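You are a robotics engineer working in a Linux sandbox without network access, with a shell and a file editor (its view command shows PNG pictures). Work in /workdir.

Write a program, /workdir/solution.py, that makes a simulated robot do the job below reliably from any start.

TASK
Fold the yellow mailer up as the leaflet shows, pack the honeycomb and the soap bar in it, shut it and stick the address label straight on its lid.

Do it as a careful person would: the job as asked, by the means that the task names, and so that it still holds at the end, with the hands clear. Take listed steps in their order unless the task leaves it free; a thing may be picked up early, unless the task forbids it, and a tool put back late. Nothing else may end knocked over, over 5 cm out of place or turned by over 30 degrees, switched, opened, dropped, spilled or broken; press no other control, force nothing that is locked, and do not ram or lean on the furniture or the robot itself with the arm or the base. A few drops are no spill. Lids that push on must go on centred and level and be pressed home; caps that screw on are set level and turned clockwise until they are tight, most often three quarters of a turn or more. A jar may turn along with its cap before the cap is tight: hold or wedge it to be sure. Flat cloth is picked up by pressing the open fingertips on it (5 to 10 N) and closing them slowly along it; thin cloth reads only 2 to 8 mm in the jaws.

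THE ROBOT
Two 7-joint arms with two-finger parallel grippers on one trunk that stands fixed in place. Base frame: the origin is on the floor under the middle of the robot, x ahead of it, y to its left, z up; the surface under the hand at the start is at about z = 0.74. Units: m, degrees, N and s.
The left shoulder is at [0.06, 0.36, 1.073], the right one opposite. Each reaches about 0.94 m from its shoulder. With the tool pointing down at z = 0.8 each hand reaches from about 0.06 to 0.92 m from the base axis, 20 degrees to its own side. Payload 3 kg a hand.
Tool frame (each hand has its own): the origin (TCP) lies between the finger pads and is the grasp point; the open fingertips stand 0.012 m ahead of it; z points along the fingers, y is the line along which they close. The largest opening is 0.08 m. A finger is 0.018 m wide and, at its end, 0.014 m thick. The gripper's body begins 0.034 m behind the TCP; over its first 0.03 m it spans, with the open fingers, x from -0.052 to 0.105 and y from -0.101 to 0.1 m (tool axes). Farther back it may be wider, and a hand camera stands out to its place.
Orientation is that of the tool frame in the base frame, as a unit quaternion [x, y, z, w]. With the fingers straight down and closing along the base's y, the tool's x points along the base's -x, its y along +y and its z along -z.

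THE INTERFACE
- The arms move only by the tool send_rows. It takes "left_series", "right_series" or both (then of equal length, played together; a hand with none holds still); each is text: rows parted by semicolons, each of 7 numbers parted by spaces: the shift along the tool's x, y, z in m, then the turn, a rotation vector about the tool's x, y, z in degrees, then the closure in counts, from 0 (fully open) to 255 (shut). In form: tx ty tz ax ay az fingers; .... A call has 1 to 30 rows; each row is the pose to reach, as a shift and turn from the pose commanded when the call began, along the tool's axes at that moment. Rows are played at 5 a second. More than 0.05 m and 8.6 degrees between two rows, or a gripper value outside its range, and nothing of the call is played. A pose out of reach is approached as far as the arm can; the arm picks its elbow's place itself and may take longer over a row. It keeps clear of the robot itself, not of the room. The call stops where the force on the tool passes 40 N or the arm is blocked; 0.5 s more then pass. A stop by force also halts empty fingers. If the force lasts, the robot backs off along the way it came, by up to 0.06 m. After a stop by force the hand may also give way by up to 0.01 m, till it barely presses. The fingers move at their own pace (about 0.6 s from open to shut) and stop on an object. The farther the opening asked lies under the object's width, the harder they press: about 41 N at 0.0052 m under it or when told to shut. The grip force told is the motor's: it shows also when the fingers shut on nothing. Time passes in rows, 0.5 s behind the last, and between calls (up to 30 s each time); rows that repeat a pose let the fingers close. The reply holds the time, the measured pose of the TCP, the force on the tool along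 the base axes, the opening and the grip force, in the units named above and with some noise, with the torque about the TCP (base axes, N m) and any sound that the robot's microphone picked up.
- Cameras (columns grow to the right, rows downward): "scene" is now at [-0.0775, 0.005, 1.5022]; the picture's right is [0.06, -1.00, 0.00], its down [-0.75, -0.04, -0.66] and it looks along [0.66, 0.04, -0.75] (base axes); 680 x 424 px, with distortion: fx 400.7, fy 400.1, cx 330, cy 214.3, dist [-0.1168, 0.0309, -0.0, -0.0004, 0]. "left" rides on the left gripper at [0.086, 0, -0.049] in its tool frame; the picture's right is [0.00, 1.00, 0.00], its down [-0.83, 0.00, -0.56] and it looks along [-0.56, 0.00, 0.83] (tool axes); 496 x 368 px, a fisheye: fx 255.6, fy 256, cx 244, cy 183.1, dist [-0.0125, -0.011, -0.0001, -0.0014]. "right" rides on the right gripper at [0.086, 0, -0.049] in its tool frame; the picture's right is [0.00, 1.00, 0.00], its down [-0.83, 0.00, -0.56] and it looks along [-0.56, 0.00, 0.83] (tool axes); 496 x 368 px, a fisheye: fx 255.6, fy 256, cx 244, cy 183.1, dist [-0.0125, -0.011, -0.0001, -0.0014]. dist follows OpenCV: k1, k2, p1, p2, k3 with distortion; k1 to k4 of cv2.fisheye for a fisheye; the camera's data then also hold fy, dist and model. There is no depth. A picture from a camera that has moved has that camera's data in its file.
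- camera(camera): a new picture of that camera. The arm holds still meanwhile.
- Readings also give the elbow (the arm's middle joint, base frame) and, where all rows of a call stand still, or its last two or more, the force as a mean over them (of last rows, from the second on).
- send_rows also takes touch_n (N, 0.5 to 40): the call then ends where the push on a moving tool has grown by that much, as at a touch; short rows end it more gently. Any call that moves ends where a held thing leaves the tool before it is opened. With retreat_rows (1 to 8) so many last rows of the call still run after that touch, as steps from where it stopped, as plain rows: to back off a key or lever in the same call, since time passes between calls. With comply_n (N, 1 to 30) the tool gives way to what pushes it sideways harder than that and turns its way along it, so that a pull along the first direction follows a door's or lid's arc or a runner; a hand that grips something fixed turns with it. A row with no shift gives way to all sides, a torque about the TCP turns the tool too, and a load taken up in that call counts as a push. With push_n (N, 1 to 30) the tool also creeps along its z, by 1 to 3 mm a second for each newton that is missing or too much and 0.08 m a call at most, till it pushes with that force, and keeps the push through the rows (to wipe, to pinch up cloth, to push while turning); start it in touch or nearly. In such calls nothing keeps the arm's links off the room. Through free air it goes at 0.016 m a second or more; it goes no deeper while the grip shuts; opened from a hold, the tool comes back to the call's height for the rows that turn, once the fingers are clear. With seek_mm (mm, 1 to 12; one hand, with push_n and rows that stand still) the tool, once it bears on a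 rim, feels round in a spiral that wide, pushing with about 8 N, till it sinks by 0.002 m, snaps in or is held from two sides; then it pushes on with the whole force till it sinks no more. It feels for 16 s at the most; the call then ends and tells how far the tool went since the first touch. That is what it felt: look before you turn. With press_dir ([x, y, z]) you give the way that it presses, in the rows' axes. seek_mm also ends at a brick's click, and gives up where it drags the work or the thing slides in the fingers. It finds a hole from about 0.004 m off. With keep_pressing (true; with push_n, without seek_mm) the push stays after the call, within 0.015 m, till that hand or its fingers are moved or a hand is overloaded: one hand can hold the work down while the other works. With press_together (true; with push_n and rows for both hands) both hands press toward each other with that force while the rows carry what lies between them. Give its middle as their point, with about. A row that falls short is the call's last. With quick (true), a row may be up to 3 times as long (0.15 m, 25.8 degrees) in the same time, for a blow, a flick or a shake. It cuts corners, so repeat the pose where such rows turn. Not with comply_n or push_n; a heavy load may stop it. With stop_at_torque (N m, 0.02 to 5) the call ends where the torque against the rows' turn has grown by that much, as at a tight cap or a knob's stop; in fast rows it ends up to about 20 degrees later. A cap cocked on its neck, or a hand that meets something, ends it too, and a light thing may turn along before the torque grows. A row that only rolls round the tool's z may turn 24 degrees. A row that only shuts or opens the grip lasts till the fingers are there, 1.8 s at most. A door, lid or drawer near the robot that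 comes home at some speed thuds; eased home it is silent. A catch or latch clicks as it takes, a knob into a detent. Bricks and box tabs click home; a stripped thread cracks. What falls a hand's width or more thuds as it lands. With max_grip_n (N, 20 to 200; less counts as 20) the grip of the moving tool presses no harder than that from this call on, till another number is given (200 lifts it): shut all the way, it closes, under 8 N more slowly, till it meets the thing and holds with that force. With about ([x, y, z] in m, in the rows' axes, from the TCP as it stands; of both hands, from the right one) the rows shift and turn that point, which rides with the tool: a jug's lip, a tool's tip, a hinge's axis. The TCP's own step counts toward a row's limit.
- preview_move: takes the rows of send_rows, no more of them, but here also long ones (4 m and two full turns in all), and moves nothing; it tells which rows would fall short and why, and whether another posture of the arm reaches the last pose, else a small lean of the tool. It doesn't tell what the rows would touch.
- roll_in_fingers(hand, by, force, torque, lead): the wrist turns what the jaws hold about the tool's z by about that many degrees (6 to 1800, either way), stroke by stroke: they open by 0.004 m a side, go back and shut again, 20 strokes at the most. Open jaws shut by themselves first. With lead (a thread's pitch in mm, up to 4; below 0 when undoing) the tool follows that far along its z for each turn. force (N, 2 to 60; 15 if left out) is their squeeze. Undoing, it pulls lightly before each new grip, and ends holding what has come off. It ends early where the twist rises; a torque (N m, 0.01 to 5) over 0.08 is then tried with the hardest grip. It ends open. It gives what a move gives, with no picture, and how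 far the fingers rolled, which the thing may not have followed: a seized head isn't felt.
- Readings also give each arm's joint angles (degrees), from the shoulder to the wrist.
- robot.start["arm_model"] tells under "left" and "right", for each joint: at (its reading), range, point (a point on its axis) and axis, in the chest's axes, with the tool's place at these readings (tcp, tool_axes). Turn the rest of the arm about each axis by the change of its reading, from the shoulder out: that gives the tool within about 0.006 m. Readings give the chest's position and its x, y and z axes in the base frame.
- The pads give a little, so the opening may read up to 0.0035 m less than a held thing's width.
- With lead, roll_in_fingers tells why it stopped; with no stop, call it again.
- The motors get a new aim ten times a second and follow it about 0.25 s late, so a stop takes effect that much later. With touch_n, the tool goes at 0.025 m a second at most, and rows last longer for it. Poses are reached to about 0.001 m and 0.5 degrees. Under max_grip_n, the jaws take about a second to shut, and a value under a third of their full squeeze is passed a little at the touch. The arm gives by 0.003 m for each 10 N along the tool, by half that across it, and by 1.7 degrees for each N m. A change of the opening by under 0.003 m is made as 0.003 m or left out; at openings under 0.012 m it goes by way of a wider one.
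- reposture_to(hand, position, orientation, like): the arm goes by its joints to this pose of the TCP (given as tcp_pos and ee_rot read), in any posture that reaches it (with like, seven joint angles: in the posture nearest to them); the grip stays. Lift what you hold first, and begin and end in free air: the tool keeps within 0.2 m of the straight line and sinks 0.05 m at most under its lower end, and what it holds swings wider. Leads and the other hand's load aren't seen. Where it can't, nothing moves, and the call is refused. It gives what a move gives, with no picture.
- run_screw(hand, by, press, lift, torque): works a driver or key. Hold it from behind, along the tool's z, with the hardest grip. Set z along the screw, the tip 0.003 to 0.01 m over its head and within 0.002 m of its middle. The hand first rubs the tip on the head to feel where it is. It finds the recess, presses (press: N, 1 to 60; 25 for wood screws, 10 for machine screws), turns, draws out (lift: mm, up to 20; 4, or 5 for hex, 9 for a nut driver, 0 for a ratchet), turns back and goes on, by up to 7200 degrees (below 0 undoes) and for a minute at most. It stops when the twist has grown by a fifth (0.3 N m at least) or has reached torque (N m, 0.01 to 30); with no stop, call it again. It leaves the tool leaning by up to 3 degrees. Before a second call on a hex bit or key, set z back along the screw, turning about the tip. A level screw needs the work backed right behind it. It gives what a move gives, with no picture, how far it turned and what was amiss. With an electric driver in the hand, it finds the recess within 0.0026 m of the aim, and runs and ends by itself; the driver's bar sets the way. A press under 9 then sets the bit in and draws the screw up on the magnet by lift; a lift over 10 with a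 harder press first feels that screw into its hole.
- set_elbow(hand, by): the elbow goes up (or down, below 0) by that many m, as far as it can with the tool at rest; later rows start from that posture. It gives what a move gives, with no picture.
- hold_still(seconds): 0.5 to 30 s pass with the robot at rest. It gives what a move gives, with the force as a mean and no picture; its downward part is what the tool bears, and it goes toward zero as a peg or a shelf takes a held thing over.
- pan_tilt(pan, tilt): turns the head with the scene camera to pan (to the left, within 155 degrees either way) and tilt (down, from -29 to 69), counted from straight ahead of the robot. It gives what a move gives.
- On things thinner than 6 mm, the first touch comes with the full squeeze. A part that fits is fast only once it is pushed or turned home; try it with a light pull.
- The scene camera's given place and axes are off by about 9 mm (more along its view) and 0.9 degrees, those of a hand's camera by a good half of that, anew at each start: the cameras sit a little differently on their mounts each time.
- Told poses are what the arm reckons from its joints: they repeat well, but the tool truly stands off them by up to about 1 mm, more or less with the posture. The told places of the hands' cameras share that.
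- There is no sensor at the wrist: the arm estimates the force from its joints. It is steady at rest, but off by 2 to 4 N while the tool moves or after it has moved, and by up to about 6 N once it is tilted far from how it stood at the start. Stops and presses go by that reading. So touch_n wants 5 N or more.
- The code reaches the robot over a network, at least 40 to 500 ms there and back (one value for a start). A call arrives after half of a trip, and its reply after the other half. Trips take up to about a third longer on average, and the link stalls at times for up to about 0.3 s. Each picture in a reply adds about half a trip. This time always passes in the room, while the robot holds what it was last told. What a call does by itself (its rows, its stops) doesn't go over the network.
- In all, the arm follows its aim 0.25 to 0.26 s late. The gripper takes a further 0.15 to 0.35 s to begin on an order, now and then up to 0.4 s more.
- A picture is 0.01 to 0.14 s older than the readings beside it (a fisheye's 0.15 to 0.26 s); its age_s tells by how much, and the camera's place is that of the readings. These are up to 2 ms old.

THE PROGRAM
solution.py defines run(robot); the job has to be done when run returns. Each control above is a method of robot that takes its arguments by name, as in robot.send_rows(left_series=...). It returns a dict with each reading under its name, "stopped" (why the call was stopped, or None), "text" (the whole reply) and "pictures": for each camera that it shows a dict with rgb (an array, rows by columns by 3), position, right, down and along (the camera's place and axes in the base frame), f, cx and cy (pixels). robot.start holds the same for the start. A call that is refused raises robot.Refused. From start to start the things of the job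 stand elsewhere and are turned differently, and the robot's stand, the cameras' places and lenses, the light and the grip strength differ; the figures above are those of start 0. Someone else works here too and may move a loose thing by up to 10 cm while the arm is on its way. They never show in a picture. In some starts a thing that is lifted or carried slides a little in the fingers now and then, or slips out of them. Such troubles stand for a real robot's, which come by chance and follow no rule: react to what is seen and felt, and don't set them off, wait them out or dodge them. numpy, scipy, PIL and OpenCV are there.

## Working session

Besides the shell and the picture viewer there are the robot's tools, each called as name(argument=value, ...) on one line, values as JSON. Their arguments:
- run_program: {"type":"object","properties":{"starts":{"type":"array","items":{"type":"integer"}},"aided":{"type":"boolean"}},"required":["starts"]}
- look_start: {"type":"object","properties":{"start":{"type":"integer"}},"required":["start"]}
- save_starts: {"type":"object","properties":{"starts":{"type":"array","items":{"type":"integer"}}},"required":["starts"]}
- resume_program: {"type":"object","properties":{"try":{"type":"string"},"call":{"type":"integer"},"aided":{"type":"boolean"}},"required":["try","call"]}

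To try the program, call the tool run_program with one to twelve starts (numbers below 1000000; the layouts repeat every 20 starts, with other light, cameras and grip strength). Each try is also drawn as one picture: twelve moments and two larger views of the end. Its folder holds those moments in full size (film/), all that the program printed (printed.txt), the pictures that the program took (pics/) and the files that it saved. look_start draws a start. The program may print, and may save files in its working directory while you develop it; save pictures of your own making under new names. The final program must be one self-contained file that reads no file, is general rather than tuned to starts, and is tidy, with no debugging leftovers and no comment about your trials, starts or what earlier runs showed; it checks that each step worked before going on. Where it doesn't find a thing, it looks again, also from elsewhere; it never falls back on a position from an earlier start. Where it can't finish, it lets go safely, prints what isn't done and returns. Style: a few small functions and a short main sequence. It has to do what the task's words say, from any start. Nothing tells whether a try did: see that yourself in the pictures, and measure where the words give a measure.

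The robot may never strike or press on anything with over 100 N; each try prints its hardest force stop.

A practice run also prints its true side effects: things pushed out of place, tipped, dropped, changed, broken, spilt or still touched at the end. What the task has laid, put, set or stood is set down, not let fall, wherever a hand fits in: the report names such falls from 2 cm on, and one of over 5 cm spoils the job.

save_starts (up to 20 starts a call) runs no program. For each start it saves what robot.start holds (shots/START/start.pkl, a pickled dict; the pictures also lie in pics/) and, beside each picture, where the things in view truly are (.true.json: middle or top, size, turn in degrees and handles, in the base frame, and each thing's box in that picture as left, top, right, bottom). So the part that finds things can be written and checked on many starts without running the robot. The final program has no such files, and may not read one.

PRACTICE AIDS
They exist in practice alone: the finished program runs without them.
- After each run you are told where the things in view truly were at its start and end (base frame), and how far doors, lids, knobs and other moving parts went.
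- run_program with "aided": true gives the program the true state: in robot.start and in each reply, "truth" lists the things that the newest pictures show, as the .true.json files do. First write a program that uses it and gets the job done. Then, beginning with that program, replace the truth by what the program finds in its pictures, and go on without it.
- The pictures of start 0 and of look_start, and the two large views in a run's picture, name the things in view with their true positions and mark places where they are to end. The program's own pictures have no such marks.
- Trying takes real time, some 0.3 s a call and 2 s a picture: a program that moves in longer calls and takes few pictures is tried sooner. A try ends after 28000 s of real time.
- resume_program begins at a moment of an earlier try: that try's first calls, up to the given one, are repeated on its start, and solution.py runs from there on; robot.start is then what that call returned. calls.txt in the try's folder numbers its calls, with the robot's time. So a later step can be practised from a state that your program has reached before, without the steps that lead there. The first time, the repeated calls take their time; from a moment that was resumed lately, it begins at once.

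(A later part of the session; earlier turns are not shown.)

```bash
cd /workdir && cat src/a_base.py src/b_sight.py src/c_rig.py
```

```text
"""Folds the mailer, packs the honeycomb and the soap bar, shuts the lid and labels it.

Lengths are in mm and angles in degrees. The mailer's frame has its origin on the table under
the middle of its base, u to the right, v toward the lid and w up. Hand poses are written for
the right hand; the left hand plays them mirrored, so +u is always the hand's own side.
"""
from contextlib import suppress

import cv2
import numpy as np
from scipy import ndimage
from scipy.spatial.transform import Rotation

TABLE = 740
U, V, W = np.eye(3)


class Trouble(Exception):
    """A step did not work."""


def need(condition, what):
    if not condition:
        raise Trouble(what)


# ---------------------------------------------------------------- geometry

def sin(angle):
    return np.sin(np.radians(angle))


def cos(angle):
    return np.cos(np.radians(angle))


def length(vector):
    return np.linalg.norm(vector)


def wrap(angle, period=360):
    return (angle + period / 2) % period - period / 2


def turn(axis, angle=1):
    return Rotation.from_rotvec(np.multiply(axis, angle), degrees=True).as_matrix()


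def turn_vector(start, end):
    return Rotation.from_matrix(start.T @ end).as_rotvec(degrees=True)


def span(start, end, step):
    """Values from behind start up to end, at most step apart."""
    return np.linspace(start, end, int(np.ceil(abs(end - start) / step)) + 1)[1:]


class Pose:
    """A place p with axes R; for a hand also the gap between its jaws (None: as it is)."""

    def __init__(self, p=(0, 0, 0), R=np.eye(3), gap=None):
        self.p, self.R, self.gap = np.array(p, float), R, gap

    def __mul__(self, other):
        return Pose(self.points(other.p), self.R @ other.R, other.gap)

    def points(self, points):
        return np.asarray(points) @ self.R.T + self.p

    def inverse(self):
        return Pose(-self.R.T @ self.p, self.R.T)

    def moved(self, u=0, v=0, w=0):
        return Pose(self.p + (u, v, w), self.R, self.gap)

    def back(self, by):
        return Pose(self.p - by * self.R[:, 2], self.R, self.gap)

    def jaws(self, gap):
        return Pose(self.p, self.R, gap)

    def distance(self, other):
        return length(self.p - other.p) + length(turn_vector(self.R, other.R))

    def mirrored(self, side):
        return Pose(self.p * (side, 1, 1), np.diag([side, 1, 1]) @ self.R @ np.diag([1, side, 1]), self.gap)

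    @property
    def slope(self):
        """The slope of a card that rises between the jaws."""
        return np.degrees(np.arctan2(-self.R[1, 1], -self.R[2, 1]))

    @property
    def yaw(self):
        return np.degrees(np.arctan2(self.R[1, 0], self.R[0, 0]))


def on_table(x, y, yaw=-90, height=0):
    return Pose((x, y, TABLE + height), turn(W, yaw))


def hinged(point, axis, angle):
    """The motion that turns things about a line."""
    return Pose(point - turn(axis, angle) @ point, turn(axis, angle))


def rising(slope):
    """The direction of a card that rises at slope from a crease along u, toward -v."""
    return np.array([0, -cos(slope), sin(slope)])


def leaning(toward=0, lean=0):
    """Tool axes of a hand that points down and leans, camera first, toward a bearing."""
    return turn(W, toward) @ turn(V, lean) @ turn(U, 180)


def astride(slope=90, lean=0):
    """Tool axes for jaws astride a rising card."""
    return turn(U, 90 - slope) @ leaning(0, lean)


def tip(point, axes, gap=None, spot=(0, 0, 12)):
    """The pose that has a spot of the tool, by default the middle of its tips, at point."""
    return Pose(point - axes @ spot, axes, gap)


# ---------------------------------------------------------------- shapes

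def slab(outline, top, foot=0):
    return np.array([(u, v, w) for w in (foot, top) for u, v in outline], float)


def oblong(u0, u1, v0, v1):
    return [(u0, v0), (u1, v0), (u1, v1), (u0, v1)]


def block(size):
    return [slab(oblong(-size[0] / 2, size[0] / 2, -size[1] / 2, size[1] / 2), size[2])]


# panel: the panel it hangs on, a point and the direction of its crease, its outline when flat
PANELS = {
    'base': (None, (0, 0), U, oblong(-88.5, 88.5, -61.5, 61.5)),
    'front': ('base', (0, -61.5), -U, oblong(-85, 85, -123.5, -61.5)),
    'back': ('base', (0, 61.5), U, oblong(-85, 85, 61.5, 124)),
    'lid': ('back', (0, 124), U, oblong(-77, 77, 124, 244)),
    'tuck': ('lid', (0, 244), U, [(-72, 244), (72, 244), (72, 287), (60, 299), (-60, 299), (-72, 287)]),
}
SIDE_PANELS = {
    'front ear': ('front', 85, [(85, -65), (142, -65), (142, -105), (117, -119), (85, -120)]),
    'back ear': ('back', 85, [(85, 65), (142, 65), (142, 106), (117, 120), (85, 121)]),
    'wing': ('lid', 77, [(77, 126), (100, 137), (118, 157), (131, 178), (131, 218), (77, 236)]),
    'outer wall': ('base', 88.5, oblong(88.5, 151.5, -62.5, 62.5)),
    'rim': ('{} outer wall', 151.5, oblong(151.5, 158.5, -59, 59)),
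    'inner wall': ('{} rim', 158.5, oblong(158.5, 218, -57.5, 57.5)),
}
for _name, _side in (('left', -1), ('right', 1)):
    PANELS.update({f'{_name} {panel}': (parent.format(_name), (_side * u, 0), -_side * V, np.multiply(outline, (_side, 1)))
                   for panel, (parent, u, outline) in SIDE_PANELS.items()})
GOODS = {'honeycomb': (88, 55, 21), 'soap bar': (70, 45, 18)}
FEEDER = oblong(-60, 60, -50, 92)  # seen from above, about the middle of its label
LABEL_HEIGHT, TOP_THICKNESS = 75, 33


def panel_poses(folds):
    """How each panel has moved from where it lies in the flat blank, given the angles of the creases."""
    poses = {None: Pose()}
    for name, (parent, crease, axis, _) in PANELS.items():
        poses[name] = poses[parent] * hinged(np.array([*crease, 1.5]), axis, folds.get(name, 0))
    return poses


def mailer(folds):
    """The corners of each panel of the mailer."""
    poses = panel_poses(folds)
    return [poses[name].points(slab(panel[3], 3)) for name, panel in PANELS.items()]


# ---------------------------------------------------------------- sight

def pixels(picture, rays):
    """Where rays, in the camera's axes, fall in its picture."""
    k, ahead = picture['dist'], np.maximum(rays[..., 2], 1)
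    aside = np.hypot(rays[..., 0], rays[..., 1]) + 1e-9
    if picture['model'] == 'fisheye':
        r, terms = np.arctan2(aside, ahead), k[:4]
    else:
        r, terms = aside / ahead, (k[0], k[1], k[4])
    scale = r * np.polyval([*terms[::-1], 1], np.minimum(r * r, 2)) / aside
    return ((picture['f'] * scale * rays[..., 0] + picture['cx']).astype(np.float32),
            (picture['fy'] * scale * rays[..., 1] + picture['cy']).astype(np.float32))


def distance_to(mask):
    return cv2.distanceTransform(np.uint8(~mask), cv2.DIST_L2, cv2.DIST_MASK_PRECISE)


def grown(mask, by):
    return distance_to(mask) <= by


def shrunk(mask, by):
    return ~grown(~mask, by)


def opened(mask, by):
    return grown(shrunk(mask, by), by)


def closed(mask, by):
    return shrunk(grown(mask, by), by)


class View:
    """A picture laid on a level plane as a map of 1 mm cells, with its cells sorted by colour."""

    def __init__(self, picture, mount, middle, reach, height=0):
        axes = np.column_stack([picture[axis] for axis in ('right', 'down', 'along')])
        self.eye, self.level = Pose(1000 * np.array(picture['position']), axes) * mount, TABLE + height
        self.middle, self.corner = middle[:2], np.round(middle[:2]) - reach
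        self.x, self.y = np.meshgrid(*(start + np.arange(2 * reach) for start in self.corner))
        rays = self.eye.inverse().points(np.dstack([self.x, self.y, np.full_like(self.x, self.level)]))
        rgb = cv2.remap(cv2.GaussianBlur(np.float32(picture['rgb']), (0, 0), 0.6), *pixels(picture, rays), cv2.INTER_LINEAR)
        rgb = np.where(rgb.min(2, keepdims=True) > 0, rgb, 0) + 8
        self.sort(rgb)

    def sort(self, rgb):
        """Colours are taken relative to the table top, the bluest large area in sight."""
        lit = rgb[::4, ::4][rgb[::4, ::4, 1] > 45]
        need(len(lit) > 100, 'the table is out of sight')
        blueness = np.log(lit[:, 2] / lit[:, 0])
        r, g, b = np.moveaxis(rgb / np.median(lit[blueness > np.percentile(blueness, 95) - 0.12], 0), 2, 0)
        warm, red, warmth = np.log(r / b), np.log(r / g), np.maximum(r, g) - b
        yellow = shrunk((warm > 1.15) & (red < 0.53) & (red > 0.2) & (g > 0.35), 2)
        self.card = grown(yellow, 9) & (warmth > cv2.dilate(warmth * yellow, np.ones((19, 19))) / 2)
        self.table = (warm < 0.14) & (red < 0.09) & (g > 0.35) & (g < 1.45)
        self.green = (red < 0.1) & (warm - red > 0.25)
        self.orange = (red > 0.44) & (red > 0.24 + 0.15 * warm) & (g > 0.4)
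        self.warm = (warmth > 0.27) | self.green
        self.white = (warm > 0.25) & (warm < 0.7) & (r > 1.4)
        self.dark = (warm < 0.45) & (r < 1.1)

    def cells(self, points, mount=Pose()):
        """Where points show on the map, if the camera sits off by mount."""
        rays = (self.eye * mount.inverse() * self.eye.inverse()).points(points) - self.eye.p
        return self.eye.p[:2] + rays[:, :2] * (self.level - self.eye.p[2]) / rays[:, 2:] - self.corner

    def shadow(self, solids, mount=Pose()):
        """The cells that convex solids cover."""
        mask = np.zeros(self.x.shape, np.uint8)
        for solid in solids:
            cv2.fillConvexPoly(mask, cv2.convexHull(np.int32(np.round(self.cells(solid, mount)))), 1)
        return mask > 0


def read(image, cells, outside=0):
    return ndimage.map_coordinates(image, cells.T[::-1], order=1, cval=outside)


class Outline:
    """The border between a thing's cells and its background in a view."""

    def __init__(self, view, thing, background):
        self.view, self.thing, self.background = view, thing, background
        self.offset = cv2.GaussianBlur(distance_to(thing) - distance_to(~thing), (0, 0), 1)
        self.doubt = distance_to(thing) + distance_to(background)

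    def search(self, solids, guess, turns):
        """The pose (x, y, yaw) at which solids cover the most of the thing, and the share that fits."""
        field = cv2.resize(np.float32(self.thing) - self.background, None, fx=0.25, fy=0.25, interpolation=cv2.INTER_AREA)
        best = (-np.inf, None)
        for yaw in guess[2] + np.array(turns):
            shadow = self.view.shadow([on_table(*guess[:2], yaw).points(solid) for solid in solids])
            shape = np.float32(shadow) * 2 - (distance_to(shadow) < 10)
            shape = cv2.resize(shape, field.shape, interpolation=cv2.INTER_AREA)
            left, top, width, height = cv2.boundingRect(np.uint8(shape != 0))
            score = cv2.filter2D(field, -1, shape[top:top + height, left:left + width], borderType=cv2.BORDER_CONSTANT)
            _, peak, _, cell = cv2.minMaxLoc(score / np.abs(shape).sum())
            shift = 4 * (np.array(cell) - (left + width // 2, top + height // 2))
            best = max(best, (peak, (*(guess[:2] + shift), yaw)))
        return np.array(best[1]), best[0]

    def gauge(self, solids, mount, slack):
        """A function that tells how far points of the solids' silhouette lie off the border."""
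        cells, shadow = self.view.cells(np.vstack(solids), mount), np.float32(self.view.shadow(solids, mount))
        picks, first = [], 0
        for solid in solids:
            ring = first + cv2.convexHull(np.float32(cells[first:first + len(solid)]), returnPoints=False).ravel()
            picks += [(i, j, t) for i, j in zip(ring, np.roll(ring, -1))
                      for t in np.arange(4, length(cells[j] - cells[i]) - 4, 4) / length(cells[j] - cells[i])]
            first += len(solid)
        i, j, t = (np.array(column) for column in zip(*picks))
        spots, along = cells[i] + t[:, None] * (cells[j] - cells[i]), cells[j] - cells[i]
        outward = along[:, ::-1] * (1, -1) / np.linalg.norm(along, axis=1, keepdims=True)
        keep = (read(shadow, spots + 3 * outward) + read(shadow, spots + 8 * outward) == 0) & (
            read(self.doubt, spots, 999) < slack)
        i, j, t = i[keep], j[keep], t[keep, None]

        def errors(solids, mount):
            cells = self.view.cells(np.vstack(solids), mount)
            return read(self.offset, cells[i] + t * (cells[j] - cells[i]))
        return errors


def fit(outlines, model, start, spread):
    """Fits model(values), which gives solids and a camera mount for each outline, to the outlines.

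    The values are expected within about spread of start. Returns them and the typical error that is left."""
    def errors(values):
        solids, mounts = model(values)
        return np.concatenate([gauge(solids, mount) for gauge, mount in zip(gauges, mounts)])
    values = start = np.array(start, float)
    for slack in (40, 22, 13):
        solids, mounts = model(values)
        gauges = [outline.gauge(solids, mount, slack) for outline, mount in zip(outlines, mounts)]
        for _ in range(8):
            error = errors(values)
            slopes = 50 * np.array([errors(values + nudge) - errors(values - nudge) for nudge in np.diag(spread) / 100])
            weighted = slopes / (1 + (error / (slack / 12) ** 2) ** 2) / 30
            values = values - spread * np.linalg.solve(weighted @ slopes.T + np.eye(len(values)),
                                                       weighted @ error + (values - start) / spread)
    return values, np.median(np.abs([*errors(values), np.inf]))


def locate(outlines, shape, guess, turns, loose=()):
    """Finds shape(*loose values) near guess. Returns (x, y, yaw, *loose values) and the share that fits."""
    def model(values):
        return [on_table(*values[:3]).points(solid) for solid in shape(*values[3:])], [Pose()] * len(outlines)
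    rough, share = outlines[0].search(shape(*loose), np.array(guess, float), turns)
    values, _ = fit(outlines, model, [*rough, *loose], [30, 30, 10] + [30] * len(loose))
    return values, share


def camera_mounts(views):
    """How each camera sits off its told place, and where the flat blank lies, from (camera, view) pairs that show it."""
    names, blank = sorted({name for name, _ in views}), mailer({})
    outlines = [Outline(view, view.card, view.table) for _, view in views]
    seen = [locate([outline], lambda: blank, (*outline.view.middle, 0), range(0, 360, 10))[0] for outline in outlines]
    start = np.array([seen[0]] + [seen[0] * 0] * 2 * len(names))
    for (name, view), place in zip(views, seen):
        if name == 'scene':
            start[1 + 2 * names.index(name)] = view.eye.R.T @ (*(seen[0] - place)[:2], 0)

    def mounts(values):
        return {name: Pose(v[:3], turn(v[3:])) for name, v in zip(names, values[3:].reshape(-1, 6))}

    def model(values):
        return [on_table(*values[:3]).points(solid) for solid in blank], [mounts(values)[name] for name, _ in views]
    spread = [50, 50, 10] + sum(([8] * 3 + [1.5] * 3 if name == 'scene' else [4] * 3 + [0.5] * 3 for name in names), [])
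    values, error = fit(outlines, model, start.ravel(), spread)
    need(error < 1.5, 'the cameras disagree')
    return mounts(values), on_table(*values[:3])


def find_blank(view):
    """The pose of the flat blank, or None."""
    place, share = locate([Outline(view, view.card, view.table)], lambda: mailer({}), (*view.middle, 0), range(0, 360, 10))
    return on_table(*place) if share > 0.6 else None


def off_card(view):
    return ~grown(shrunk(view.card, 12), 16)


def fit_good(view, name, near, edge):
    """The pose of a good that lies near a point, going by its shape, or None."""
    free = off_card(view)
    around = np.hypot(view.x - near[0], view.y - near[1]) < (60 if name == 'soap bar' else 85)
    thing = ndimage.binary_fill_holes(closed(view.warm & free & around & (view.x > edge), 3))
    place, share = locate([Outline(view, thing, view.table | ~free)], lambda: block(GOODS[name]), (*near[:2], 0), range(0, 180, 10))
    return on_table(*place[:2], wrap(place[2] + 60, 180) - 60) if share > 0.62 else None


def find_good(view, name, edge, left_end):
    """The pose of the honeycomb or the soap bar anywhere on the table, going by its colours, or None."""
    free = off_card(view) & (view.x > edge) & (view.x < edge + 520) & (view.y < left_end)
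    green = opened(view.green & free, 2)
    if name == 'soap bar':
        blobs, _ = ndimage.label(opened(closed(view.warm & ~view.orange & free, 6), 12))
        size, soapy = (np.bincount(blobs.ravel(), ((blobs > 0) & cells).ravel()) for cells in (True, view.white | green))
        mark = ((size < 6500) & (soapy > 500))[blobs] * np.float32(0.5 + green)
    else:
        mark = np.float32(opened(view.orange & free, 2) & ~grown(green, 25))
    density = cv2.blur(mark, (41, 41))
    peak = np.unravel_index(density.argmax(), density.shape)
    return fit_good(view, name, (view.x[peak], view.y[peak]), edge) if density.max() > 0.2 else None


def find_label(view):
    """The pose of the label's middle on a view's plane, its v pointing away from the robot, or None."""
    paper, height = ndimage.binary_fill_holes(closed(view.white, 3)), view.level - TABLE
    outline = Outline(view, paper, (view.dark | view.table | view.card) & ~paper)
    place, share = locate([outline], lambda: [slab(oblong(-50, 50, -50, 50), height, height - 0.1)], (*view.middle, -90), range(-45, 45, 6))
    return on_table(*place[:2], wrap(place[2] + 90, 90) - 90, height) if share > 0.7 else None


# ---------------------------------------------------------------- arms

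ELBOW_HEIGHT = 1.04
ELBOW_OUT = [-70, 85, 90, 135, -60, 60, -40]
LOOSE = {'harmless': ('short by', 'left the tool')}  # for moves in which card may come and go between the jaws


class Arm:
    """One arm. Its poses are given in the mailer's frame, mirrored for the left arm."""

    def __init__(self, rig, name):
        self.rig, self.name, self.side = rig, name, 1 if name == 'right' else -1
        self.shoulder = 1000 * np.array(rig.robot.start['arm_model'][name]['point'][0][:2])
        self.aim, self.low_elbow = self.measured().jaws(self.opening), False

    def reading(self, what):
        return np.array(self.rig.reply[f'{self.name}_{what}'])

    def measured(self):
        return Pose(1000 * self.reading('tcp_pos'), Rotation.from_quat(self.reading('ee_rot')).as_matrix())

    def sync(self):
        self.aim = self.measured().jaws(self.aim.gap)

    def world(self, pose):
        return self.rig.box * pose.mirrored(self.side)

    def local(self, pose):
        return (self.rig.box.inverse() * pose).mirrored(self.side)

    def at(self, frame, pose):
        """A pose given in another frame than the mailer's."""
        return self.local(frame * pose.mirrored(self.side))

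    @property
    def here(self):
        return self.local(self.aim)

    @property
    def lag(self):
        """How far the hand is pushed off its aim: about 1 mm for every 3 N."""
        return self.local(self.measured()).p - self.here.p

    @property
    def opening(self):
        return 1000 * self.reading('opening')

    def rows(self, poses, step, turn_step):
        """Poses in the base frame, cut into rows."""
        rows = [self.aim]
        for goal in poses:
            last, twist = rows[-1], turn_vector(rows[-1].R, goal.R)
            count = max(1, np.ceil(length(goal.p - last.p) / step), np.ceil(length(twist) / turn_step))
            rows += [Pose(last.p + share * (goal.p - last.p), last.R @ turn(twist, share), last.gap if goal.gap is None else goal.gap)
                     for share in np.arange(1, count + 1) / count]
        return rows[1:]

    def series(self, rows):
        steps = [self.aim.inverse() * row for row in rows]
        return '; '.join(' '.join(f'{number:.5f}' for number in (*step.p / 1000, *turn_vector(np.eye(3), step.R)))
                         + f' {np.clip(255 * (1 - step.gap / 80), 0, 255):.0f}' for step in steps)

    def go(self, *poses, **options):
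        return self.rig.go({self: poses}, **options)

    def jaws(self, gap, rows=4, **options):
        self.go(*[self.here.jaws(gap)] * rows, **options)

    def feel(self, goal, give, step=2):
        """Creeps toward goal until the hand lags by give. Tells whether it met something."""
        start = self.here
        for share in span(0, 1, step / length(goal.p - start.p)):
            self.go(Pose(start.p + share * (goal.p - start.p), goal.R))
            if self.lag @ (start.p - goal.p) > give * length(goal.p - start.p):
                return True
        return False

    def reach(self, pose):
        """How far a pose lies from the shoulder, seen from above."""
        return length(self.world(pose).p[:2] - self.shoulder)

    def near_lock(self):
        """With the elbow high the wrist gets nearly straight, and its joints then run to their limits."""
        return self.reading('joint angles')[5] < 60

    def tangled(self):
        """Tells whether the elbow has gone over to the inside or the wrist has bent backward."""
        return self.reading('joint angles')[[1, 2, 5]].min() < 5

    def can_follow(self, poses):
        rows = [self.world(pose).jaws(self.aim.gap) for pose in poses]
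        text = self.rig.robot.preview_move(**{f'{self.name}_series': self.series(rows)})['text']
        return 'fall short' not in text

    def set_elbow(self, height=ELBOW_HEIGHT):
        """Takes the elbow to a height, but no lower than the shoulder's second joint has room for."""
        by = float(max(height - self.reading('elbow')[2], 0.3 * sin(abs(self.reading('joint angles')[1]) - 91)))
        if abs(by) > 0.02 and self.reading('joint angles')[2] > 0:
            self.rig.reply = self.rig.robot.set_elbow(hand=self.name, by=by)
            if 'out of reach' in self.rig.reply['text']:
                self.sync()

    def swing_to(self, pose, like=ELBOW_OUT):
        """Goes to a pose by the joints, through free air. Tells whether the arm can."""
        goal = self.world(pose)
        try:
            self.rig.reply = self.rig.robot.reposture_to(
                hand=self.name, position=(goal.p / 1000).tolist(), like=list(like),
                orientation=Rotation.from_matrix(goal.R).as_quat().tolist())
        except self.rig.robot.Refused:
            return False
        self.sync()
        self.low_elbow = like is ELBOW_OUT
        return not self.rig.reply['stopped']


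class Rig:
    """The robot, and what it knows of the table and the mailer."""

    def __init__(self, robot):
        self.robot, self.reply, self.box, self.clicks = robot, robot.start, on_table(0, 0), 0
        self.arms = self.left, self.right = Arm(self, 'left'), Arm(self, 'right')
        self.mounts = dict.fromkeys(('scene', 'left', 'right'), Pose())
        self.edge = self.left_end = self.feeder_side = None
        self.folds = {}

    def other(self, arm):
        return self.left if arm is self.right else self.right

    def wait(self, seconds):
        self.reply = self.robot.hold_still(seconds=seconds)
        self.listen()

    def listen(self):
        self.clicks += sum(line.count('click') for line in self.reply['text'].splitlines() if 'heard' in line)

    def picture(self, camera):
        self.wait(0.5)
        return self.robot.camera(camera=camera)['pictures'][camera]

    def view(self, camera, middle, reach, height=0):
        return View(self.picture(camera), self.mounts[camera], middle, reach, height)

    def go(self, paths, step=40, turn_step=8, harmless=('short by',), **options):
        """Plays a list of poses for one arm or for both. After a harmless stop the arms go on, once."""
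        rows = {arm: arm.rows([arm.world(pose) for pose in poses], step, turn_step) for arm, poses in paths.items()}
        count = max(map(len, rows.values()))
        rows = {arm: own + own[-1:] * (count - len(own)) for arm, own in rows.items()}
        done = 0
        while done < count:
            end = done + 1
            while end < min(count, done + 24) and all(
                    length(turn_vector(arm.aim.R, own[end].R)) < (23 if arm.near_lock() else 46) for arm, own in rows.items()):
                end += 1
            idle = {arm: [arm.here] for arm in self.arms if arm not in rows}
            hitch = self.send({arm: own[done:end] for arm, own in rows.items()}, options)
            if hitch:
                need(any(reason in hitch for reason in harmless), hitch)
                reached = done + np.argmin([sum(own[i].distance(arm.aim) for arm, own in rows.items()) for i in range(done, end)])
                rest = {arm: [arm.local(row) for row in own[reached:]] for arm, own in rows.items()}
                return self.go({**rest, **(idle if self.reply['stopped'] else {})}, step, turn_step, (), **options)
            done = end

    def send(self, rows, options):
        """One call. Returns why it did not reach its last row, if it did not."""
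        self.reply = self.robot.send_rows(**{f'{arm.name}_series': arm.series(own) for arm, own in rows.items()}, **options)
        lines, hitch = self.reply['text'].splitlines(), self.reply['stopped']
        self.listen()
        for arm, own in rows.items():
            arm.aim = own[-1]
        if hitch:
            for arm in self.arms:
                arm.sync()
            return ' '.join(line for line in lines if 'stopped' in line) or hitch
        for arm in rows:
            short = ' '.join(line for line in lines if f'{arm.name} hand out of reach' in line)
            if short:
                hitch = short
                arm.sync()
                arm.set_elbow(ELBOW_HEIGHT + 0.06)
            elif arm.low_elbow and (arm.near_lock() or abs(arm.reading('joint angles')[1]) > 96):
                arm.set_elbow()
        return hitch
```

```bash
cd /workdir && cat src/d_find.py src/e_room.py src/f_walls.py
```

```text
# ---------------------------------------------------------------- finding things

REST = tip((520, 420, 330), leaning())
LOOKOUT = tip((180, 0, 240), leaning())


def rise(rig, height, *arms):
    """Takes hands up, and forward as well if they are close to the trunk."""
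    rig.go({arm: [arm.local(arm.aim.moved(max(0, 420 - arm.aim.p[0]), 0, max(0, height - arm.here.p[2])))] for arm in arms or rig.arms})


def rest(rig, *arms):
    """Takes hands up and out to the sides, with the elbows out, where they hide nothing."""
    for arm in arms or rig.arms:
        with suppress(Trouble):
            rise(rig, 240, arm)
            if arm.low_elbow:
                arm.go(arm.at(on_table(0, 0), REST))
        swing_out(arm)


def swing_out(arm):
    """Takes an arm to its rest by its joints."""
    for detour in ((400, 500), (300, 580), (480, 380)):
        if arm.swing_to(arm.at(on_table(0, 0), REST)):
            return
        arm.go(arm.at(on_table(0, 0), tip((*detour, 360), leaning())))
    raise Trouble('an arm cannot get out of the way')


def within_reach(point, aside):
    return on_table(np.clip(point[0], 470, 620), np.clip(point[1], -aside, aside))


def seek(rig, what, find, middle, reach, height=0):
    """Looks for a thing with the head's camera and, failing that, with a hand's."""
    found = find(rig.view('scene', middle, reach, height))
    if not found:
        arm = rig.left if middle[1] > 0 else rig.right
        arm.go(arm.at(within_reach(middle, 330), tip((100, 0, 330), leaning())))
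        found = find(rig.view(arm.name, middle, reach, height))
        rest(rig, arm)
    need(found, f'the {what} is not in sight')
    return found


def look_for_blank(rig):
    return seek(rig, 'flat blank', find_blank, (600, 50), 550)


def look_for_label(rig):
    return seek(rig, 'label', find_label, (rig.edge + 170, -340), 260, LABEL_HEIGHT)


def look_for_good(rig, name):
    return seek(rig, name, lambda view: find_good(view, name, rig.edge, rig.left_end), (rig.edge + 280, 300), 400, 15)


def calibrate(rig):
    """Looks at the flat blank from nine places and learns how the cameras really sit."""
    before = look_for_blank(rig)
    middle, views = before.points((0, 60, 0)), []
    for arm in rig.arms:
        for u, v, bearing in ((200, -60, -10), (36, -90, -70), (30, 80, -10), (67, 70, 50)):
            arm.go(arm.at(within_reach(middle, 80), tip((u, v, 280), leaning(bearing))))
            views.append((arm.name, rig.view(arm.name, middle, 340)))
        rest(rig, arm)
    views.append(('scene', rig.view('scene', middle, 340)))
    need(before.distance(look_for_blank(rig)) < 4, 'the blank does not lie still')
    rig.mounts, rig.box = camera_mounts(views)


def measure_table(rig):
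    """Finds the table's near edge and left end, and how far the label feeder stands in."""
    def filled(counts):
        return np.flatnonzero(counts > 0.4 * np.percentile(counts, 80))
    under = rig.view('scene', (600, 150), 550, -TOP_THICKNESS)
    rig.edge = under.x[0, filled(under.table.sum(0))[0]]
    top = rig.view('scene', (rig.edge + 250, 500), 250)
    rig.left_end = top.y[filled(top.table.sum(1))[-1], 0]
    rig.feeder_side = look_for_label(rig).points(slab(FEEDER, 0))[:, 1].max()


def survey(rig):
    rig.reply = rig.robot.pan_tilt(pan=0, tilt=52)
    rise(rig, 330)
    for arm in rig.arms:
        swing_out(arm)
    persist(rig, calibrate)
    measure_table(rig)


def persist(rig, step, *details, tries=4):
    """Runs a step; if it fails, lets go and runs it afresh."""
    for _ in range(tries - 1):
        try:
            return step(rig, *details)
        except Trouble:
            let_go(rig)
    return step(rig, *details)


def let_go(rig):
    """Opens the jaws a little and draws both hands back."""
    for arm in rig.arms:
        with suppress(Trouble):
            arm.sync()
            arm.jaws(min(80, arm.opening + 15), **LOOSE)
            arm.go(arm.here.back(50), step=10, max_grip_n=200, **LOOSE)
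    for arm in rig.arms:
        with suppress(Trouble):
            rest(rig, arm)


def sight(rig, views, folds):
    """Finds the mailer near where it was, though its back wall and lid may stand a little otherwise."""
    loose = [name for name in ('back', 'lid') if name in folds]
    values, share = locate([Outline(view, view.card, view.table) for view in views],
                           lambda *angles: mailer({**folds, **dict(zip(loose, angles))}),
                           (*rig.box.p[:2], rig.box.yaw), range(-40, 41, 5), [folds[name] for name in loose])
    need(share > 0.25, 'the mailer is not in sight')
    return on_table(*values[:3]), {**folds, **dict(zip(loose, values[3:]))}


def mailer_views(rig, *cameras):
    return [rig.view(camera, rig.box.points((0, 60, 0)), 380) for camera in cameras]


def crease_angle(views, place, folds, name):
    """The angle of a crease at which the mailer's shape fits the views best."""
    def overlap(angle):
        solids = [place.points(solid) for solid in mailer({**folds, name: angle})]
        return sum(np.sum(np.float32(view.card) - view.table, where=view.shadow(solids)) for view in views)
    return max(range(100, -21, -4), key=overlap)


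def look(rig):
    """Finds the mailer with all three cameras, the hands above its sides. Returns the views and its folds."""
    rise(rig, 240)
    if any(arm.tangled() for arm in rig.arms):
        let_go(rig)
    rig.go({arm: [arm.at(within_reach(rig.box.points((0, 40, 0)), 250), LOOKOUT)] for arm in rig.arms})
    views = mailer_views(rig, 'scene', 'left', 'right')
    rig.box, folds = sight(rig, views, rig.folds)
    return views, folds


def need_folded(rig, least_angles):
    views, folds = look(rig)
    for name, least in least_angles.items():
        need(crease_angle(views, rig.box, folds, name) >= least, f'the {name} crease does not stay folded')


def glance(rig):
    """Where the head's camera sees the mailer, if that is clearly not where it was."""
    seen, _ = sight(rig, mailer_views(rig, 'scene'), rig.folds)
    return seen if seen.distance(rig.box) > 10 else rig.box


def need_unmoved(rig):
    need(glance(rig) is rig.box, 'the mailer has been moved')


# ---------------------------------------------------------------- making room

def station(rig, side):
    """Where the mailer stands while a hand (1 right, -1 left) works beside it."""
    return on_table(np.clip(560, rig.edge + 90, rig.edge + 300), max(rig.feeder_side + (400 if side > 0 else 270), 0))


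def good_grip(arm, good, name, lean=0, lift=0, gap=None):
    return arm.at(good, tip((0, 0, GOODS[name][2] - 10 + lift), leaning(0, lean), gap))


def easy_lean(arm, good, name):
    """The lean along a good that brings it within easy reach."""
    return min((0, -20, 20), key=lambda lean: max(225, abs(arm.reach(good_grip(arm, good, name, lean).back(200)) - 545)))


def holds(arm, name):
    return abs(arm.opening - GOODS[name][1]) < 6


def pick(rig, name, good):
    """The left hand takes a good by its sides. Returns where the good lay and how the hand leans."""
    arm = rig.left
    lean = easy_lean(arm, good, name)

    def look_closely(lift, leeway):
        arm.go(good_grip(arm, good, name, lean, lift), step=30)
        seen = fit_good(rig.view('left', good.p, 170, 15), name, good.p, rig.edge)
        need(seen and length(seen.p - good.p) < leeway, f'the {name} is not where it was')
        return on_table(*seen.p[:2], good.yaw + wrap(seen.yaw - good.yaw, 180))
    arm.go(good_grip(arm, good, name, lean, 200, 80))
    good = look_closely(100, 25)
    look_closely(40, 14)
    arm.go(good_grip(arm, good, name, lean, 25), good_grip(arm, good, name, lean), touch_n=10)
    arm.jaws(0, 8, max_grip_n=20)
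    need(holds(arm, name), f'the {name} is not in the jaws')
    return good, lean


def release_good(arm, pose):
    arm.go(pose, step=6)
    arm.jaws(arm.opening + 8)
    arm.go(arm.here.moved(w=100), step=20, max_grip_n=200)


def park_goods(rig):
    """Sets the goods down left of the mailer's ways."""
    arm, line = rig.left, min(max(station(rig, 1).p[1] + 230, station(rig, -1).p[1] + 335), rig.left_end - 90)
    spots = sorted((on_table(x, line + 45, 0) for x in rig.edge + np.arange(60, 400, 10)), key=lambda spot: abs(spot.p[0] - 480))
    for _ in range(5):
        goods = {name: look_for_good(rig, name) for name in GOODS}
        astray = [name for name, good in goods.items()
                  if good.points(block(GOODS[name])[0])[:, 1].min() < line or easy_lean(arm, good, name)]
        if not astray:
            return
        name = max(astray, key=lambda name: goods[name].p[1])
        spot = next(spot for spot in spots if all(length(spot.p - goods[other].p) > 115 for other in goods if other != name))
        good, lean = pick(rig, name, goods[name])
        arm.go(good_grip(arm, good, name, lean, 28), good_grip(arm, spot, name, lean, 28), step=20)
        release_good(arm, good_grip(arm, spot, name, lean))
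        rest(rig, arm)
    raise Trouble('the goods do not stay where they are put')


def presser(u, v, w, toward=0, lean=22):
    """A shut hand with the low edge of its tips at a point."""
    return tip((u, v, w), leaning(toward, lean), 0, (9, 0, 12))


def drag_grip(rig, way, twist):
    """Where on the blank, in its frame, the two hands best press to take it along a way."""
    card = np.zeros((700, 700), np.uint8)
    for *_, outline in PANELS.values():
        cv2.fillPoly(card, [np.int32(outline) + 350], 1)
    margin = distance_to(~closed(card > 0, 3))

    def cost(grip):
        ends = grip.points([(-105, 0, 0), (105, 0, 0)])
        spots = np.array([place.points(ends)[:, :2] for place in way])
        reach = np.linalg.norm(spots - [arm.shoulder for arm in rig.arms], axis=2)
        return (30 * max(0, 22 - read(margin, ends[:, :2] + 350).min()) + 30 * max(0, rig.edge + 30 - spots[..., 0].min())
                + 2 * max(0, 360 - spots[..., 0].min()) + max(125, np.abs(reach - 525).max()) + length(grip.p - (0, 60, 0)) / 5)
    return min((Pose((u, v, 0), turn(W, -90 - twist / 2 - rig.box.yaw)) for u in range(-60, 61, 10) for v in range(-20, 201, 10)), key=cost)


def drag(rig, way, twist):
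    """Two fingertips press the flat blank and take it through the poses of a way."""
    grip = drag_grip(rig, [rig.box] + way, twist)

    def play(places, heights, step):
        rig.go({arm: [arm.at(place * grip, presser(105, 0, w, 0, 12)) for place in places for w in heights] for arm in rig.arms}, step)
    play([rig.box], (120, 25), 30)
    play([rig.box], (-1,), 5)
    need_unmoved(rig)
    play(way, (-1,), 10)
    rig.box = way[-1]
    play([rig.box], (25,), 10)


def lay_out(rig):
    """Turns the blank so that its front wall faces the robot and juts out over the table's edge."""
    y = station(rig, -1).p[1]
    goal = on_table(min(rig.edge + 101, max(560, rig.edge + 45)), y)
    for _ in range(8):
        look(rig)
        twist = wrap(goal.yaw - rig.box.yaw)
        if abs(twist) < 2.5 and abs(goal.p[0] - rig.box.p[0]) < 6 and abs(goal.p[1] - rig.box.p[1]) < 15:
            return
        if abs(twist) < 12:
            drag(rig, [goal], twist)
            continue
        stroke = twist / np.ceil(abs(twist) / 80)
        way = [on_table(np.clip(600, rig.edge + 180, rig.edge + 250), y, rig.box.yaw + angle) * Pose((0, -60, 0))
               for angle in (0, *span(0, stroke, 4))]
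        drag(rig, way + [goal.moved(15)] if stroke == twist else way, stroke)
    raise Trouble('the blank does not follow the hands')


# ---------------------------------------------------------------- front and back walls

def wall_grip(u, depth, slope, lean=0, gap=None, tilt=0, slack=0):
    """Jaws on the front wall, depth off its crease, with the base tilted up about the back crease."""
    return Pose((u, 61.5, 1.5) + (123 - slack) * rising(tilt) + depth * rising(slope), astride(slope, lean), gap)


def lifting_pad(share, push, depth=10):
    """The open hand whose near pad bears on the front wall's edge, a share of the way up."""
    arm = 123 * rising(39 * share) + 62 * rising(39 * share + 14 * share ** 0.5)
    return tip((30, 61.5, 1.5) + arm * (1 - push / length(arm)), astride(75 - 20 * share), 80, (0, 40, 12 - depth))


def need_card(arm, what):
    need(1 < arm.opening < 6, f'the {what} is not in the jaws')


def slide(rig, arm, place):
    """Takes the mailer along by the hand that holds it."""
    grip, rig.box = arm.here, place
    arm.go(grip.moved(w=1), grip, step=12)


def take_front_wall(rig):
    """The left hand holds the back wall down; the right lifts the front wall by its edge and grips it."""
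    lifter, holder = rig.right, rig.left
    lay_out(rig)
    rig.go({holder: [presser(-30, 105, w, 45, 25) for w in (120, 15)],
            lifter: [lifting_pad(0, -8).moved(w=w) for w in (120, 25)]}, 30)
    holder.go(presser(-30, 105, -4, 45, 25), step=4)
    need_unmoved(rig)
    lifter.go(lifting_pad(0, -8), lifting_pad(0, 5.5), step=4)
    lifter.go(*[lifting_pad(share, 5.5 * (1 - share ** 2)) for share in (0.01, 0.04, *span(0, 1, 0.1))], step=12)
    lifter.go(lifting_pad(1, 0, 14), step=6)
    for gap in (64, 48, 32, 20, 10):
        lifter.jaws(gap, 1)
    lifter.jaws(0)
    need_card(lifter, 'front wall')
    holder.go(presser(-10, 130, 40, 45, 25), presser(150, 150, 200), step=20)
    lifter.go(*[wall_grip(30, 58, 60, tilt=tilt) for tilt in span(50, 0, 5)], step=15)


def fold_walls(rig):
    """Swings the base over onto the lid to crease the back wall, and back; then creases the front wall."""
    lifter, holder = rig.right, rig.left

    def swing(start, end, slack):
        lifter.go(*[wall_grip(30, depth, 60 + 0.4 * tilt, tilt=tilt, slack=slack) for tilt in span(start, end, 5)], step=15)
    slide(rig, lifter, on_table(np.clip(470, rig.edge + 90, rig.edge + 170), rig.box.p[1]))
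    need(lifter.feel(wall_grip(30, 24, 60), 2), 'the front crease does not meet the table')
    depth = (lifter.local(lifter.measured()).p[2] - 0.7) / sin(60)
    lifter.go(wall_grip(30, depth, 60))
    slide(rig, lifter, on_table(np.clip(470, rig.edge - 30, rig.edge + 170), rig.box.p[1]))
    holder.go(presser(55, 210, 60, 45, 30), presser(55, 210, 12, 45, 30), step=20)
    holder.go(presser(55, 210, -3, 45, 30), step=4)
    swing(0, 105, 3)
    holder.go(presser(55, 210, 30, 45, 30), presser(200, 210, 150, 45, 30), presser(330, 100, 260), step=20)
    swing(105, 135, 4)
    rig.wait(10)
    swing(135, 0, 2)
    slide(rig, lifter, station(rig, -1))
    lifter.go(wall_grip(30, depth, 112))
    rig.wait(10)
    lifter.go(wall_grip(30, depth, 63))
    need_card(lifter, 'front wall')
    lifter.jaws(33)
    lifter.go(lifter.here.back(70), step=20)
    rig.folds.update(front=63, back=65, lid=0)
    need_folded(rig, {'front': 40, 'back': 48})
```

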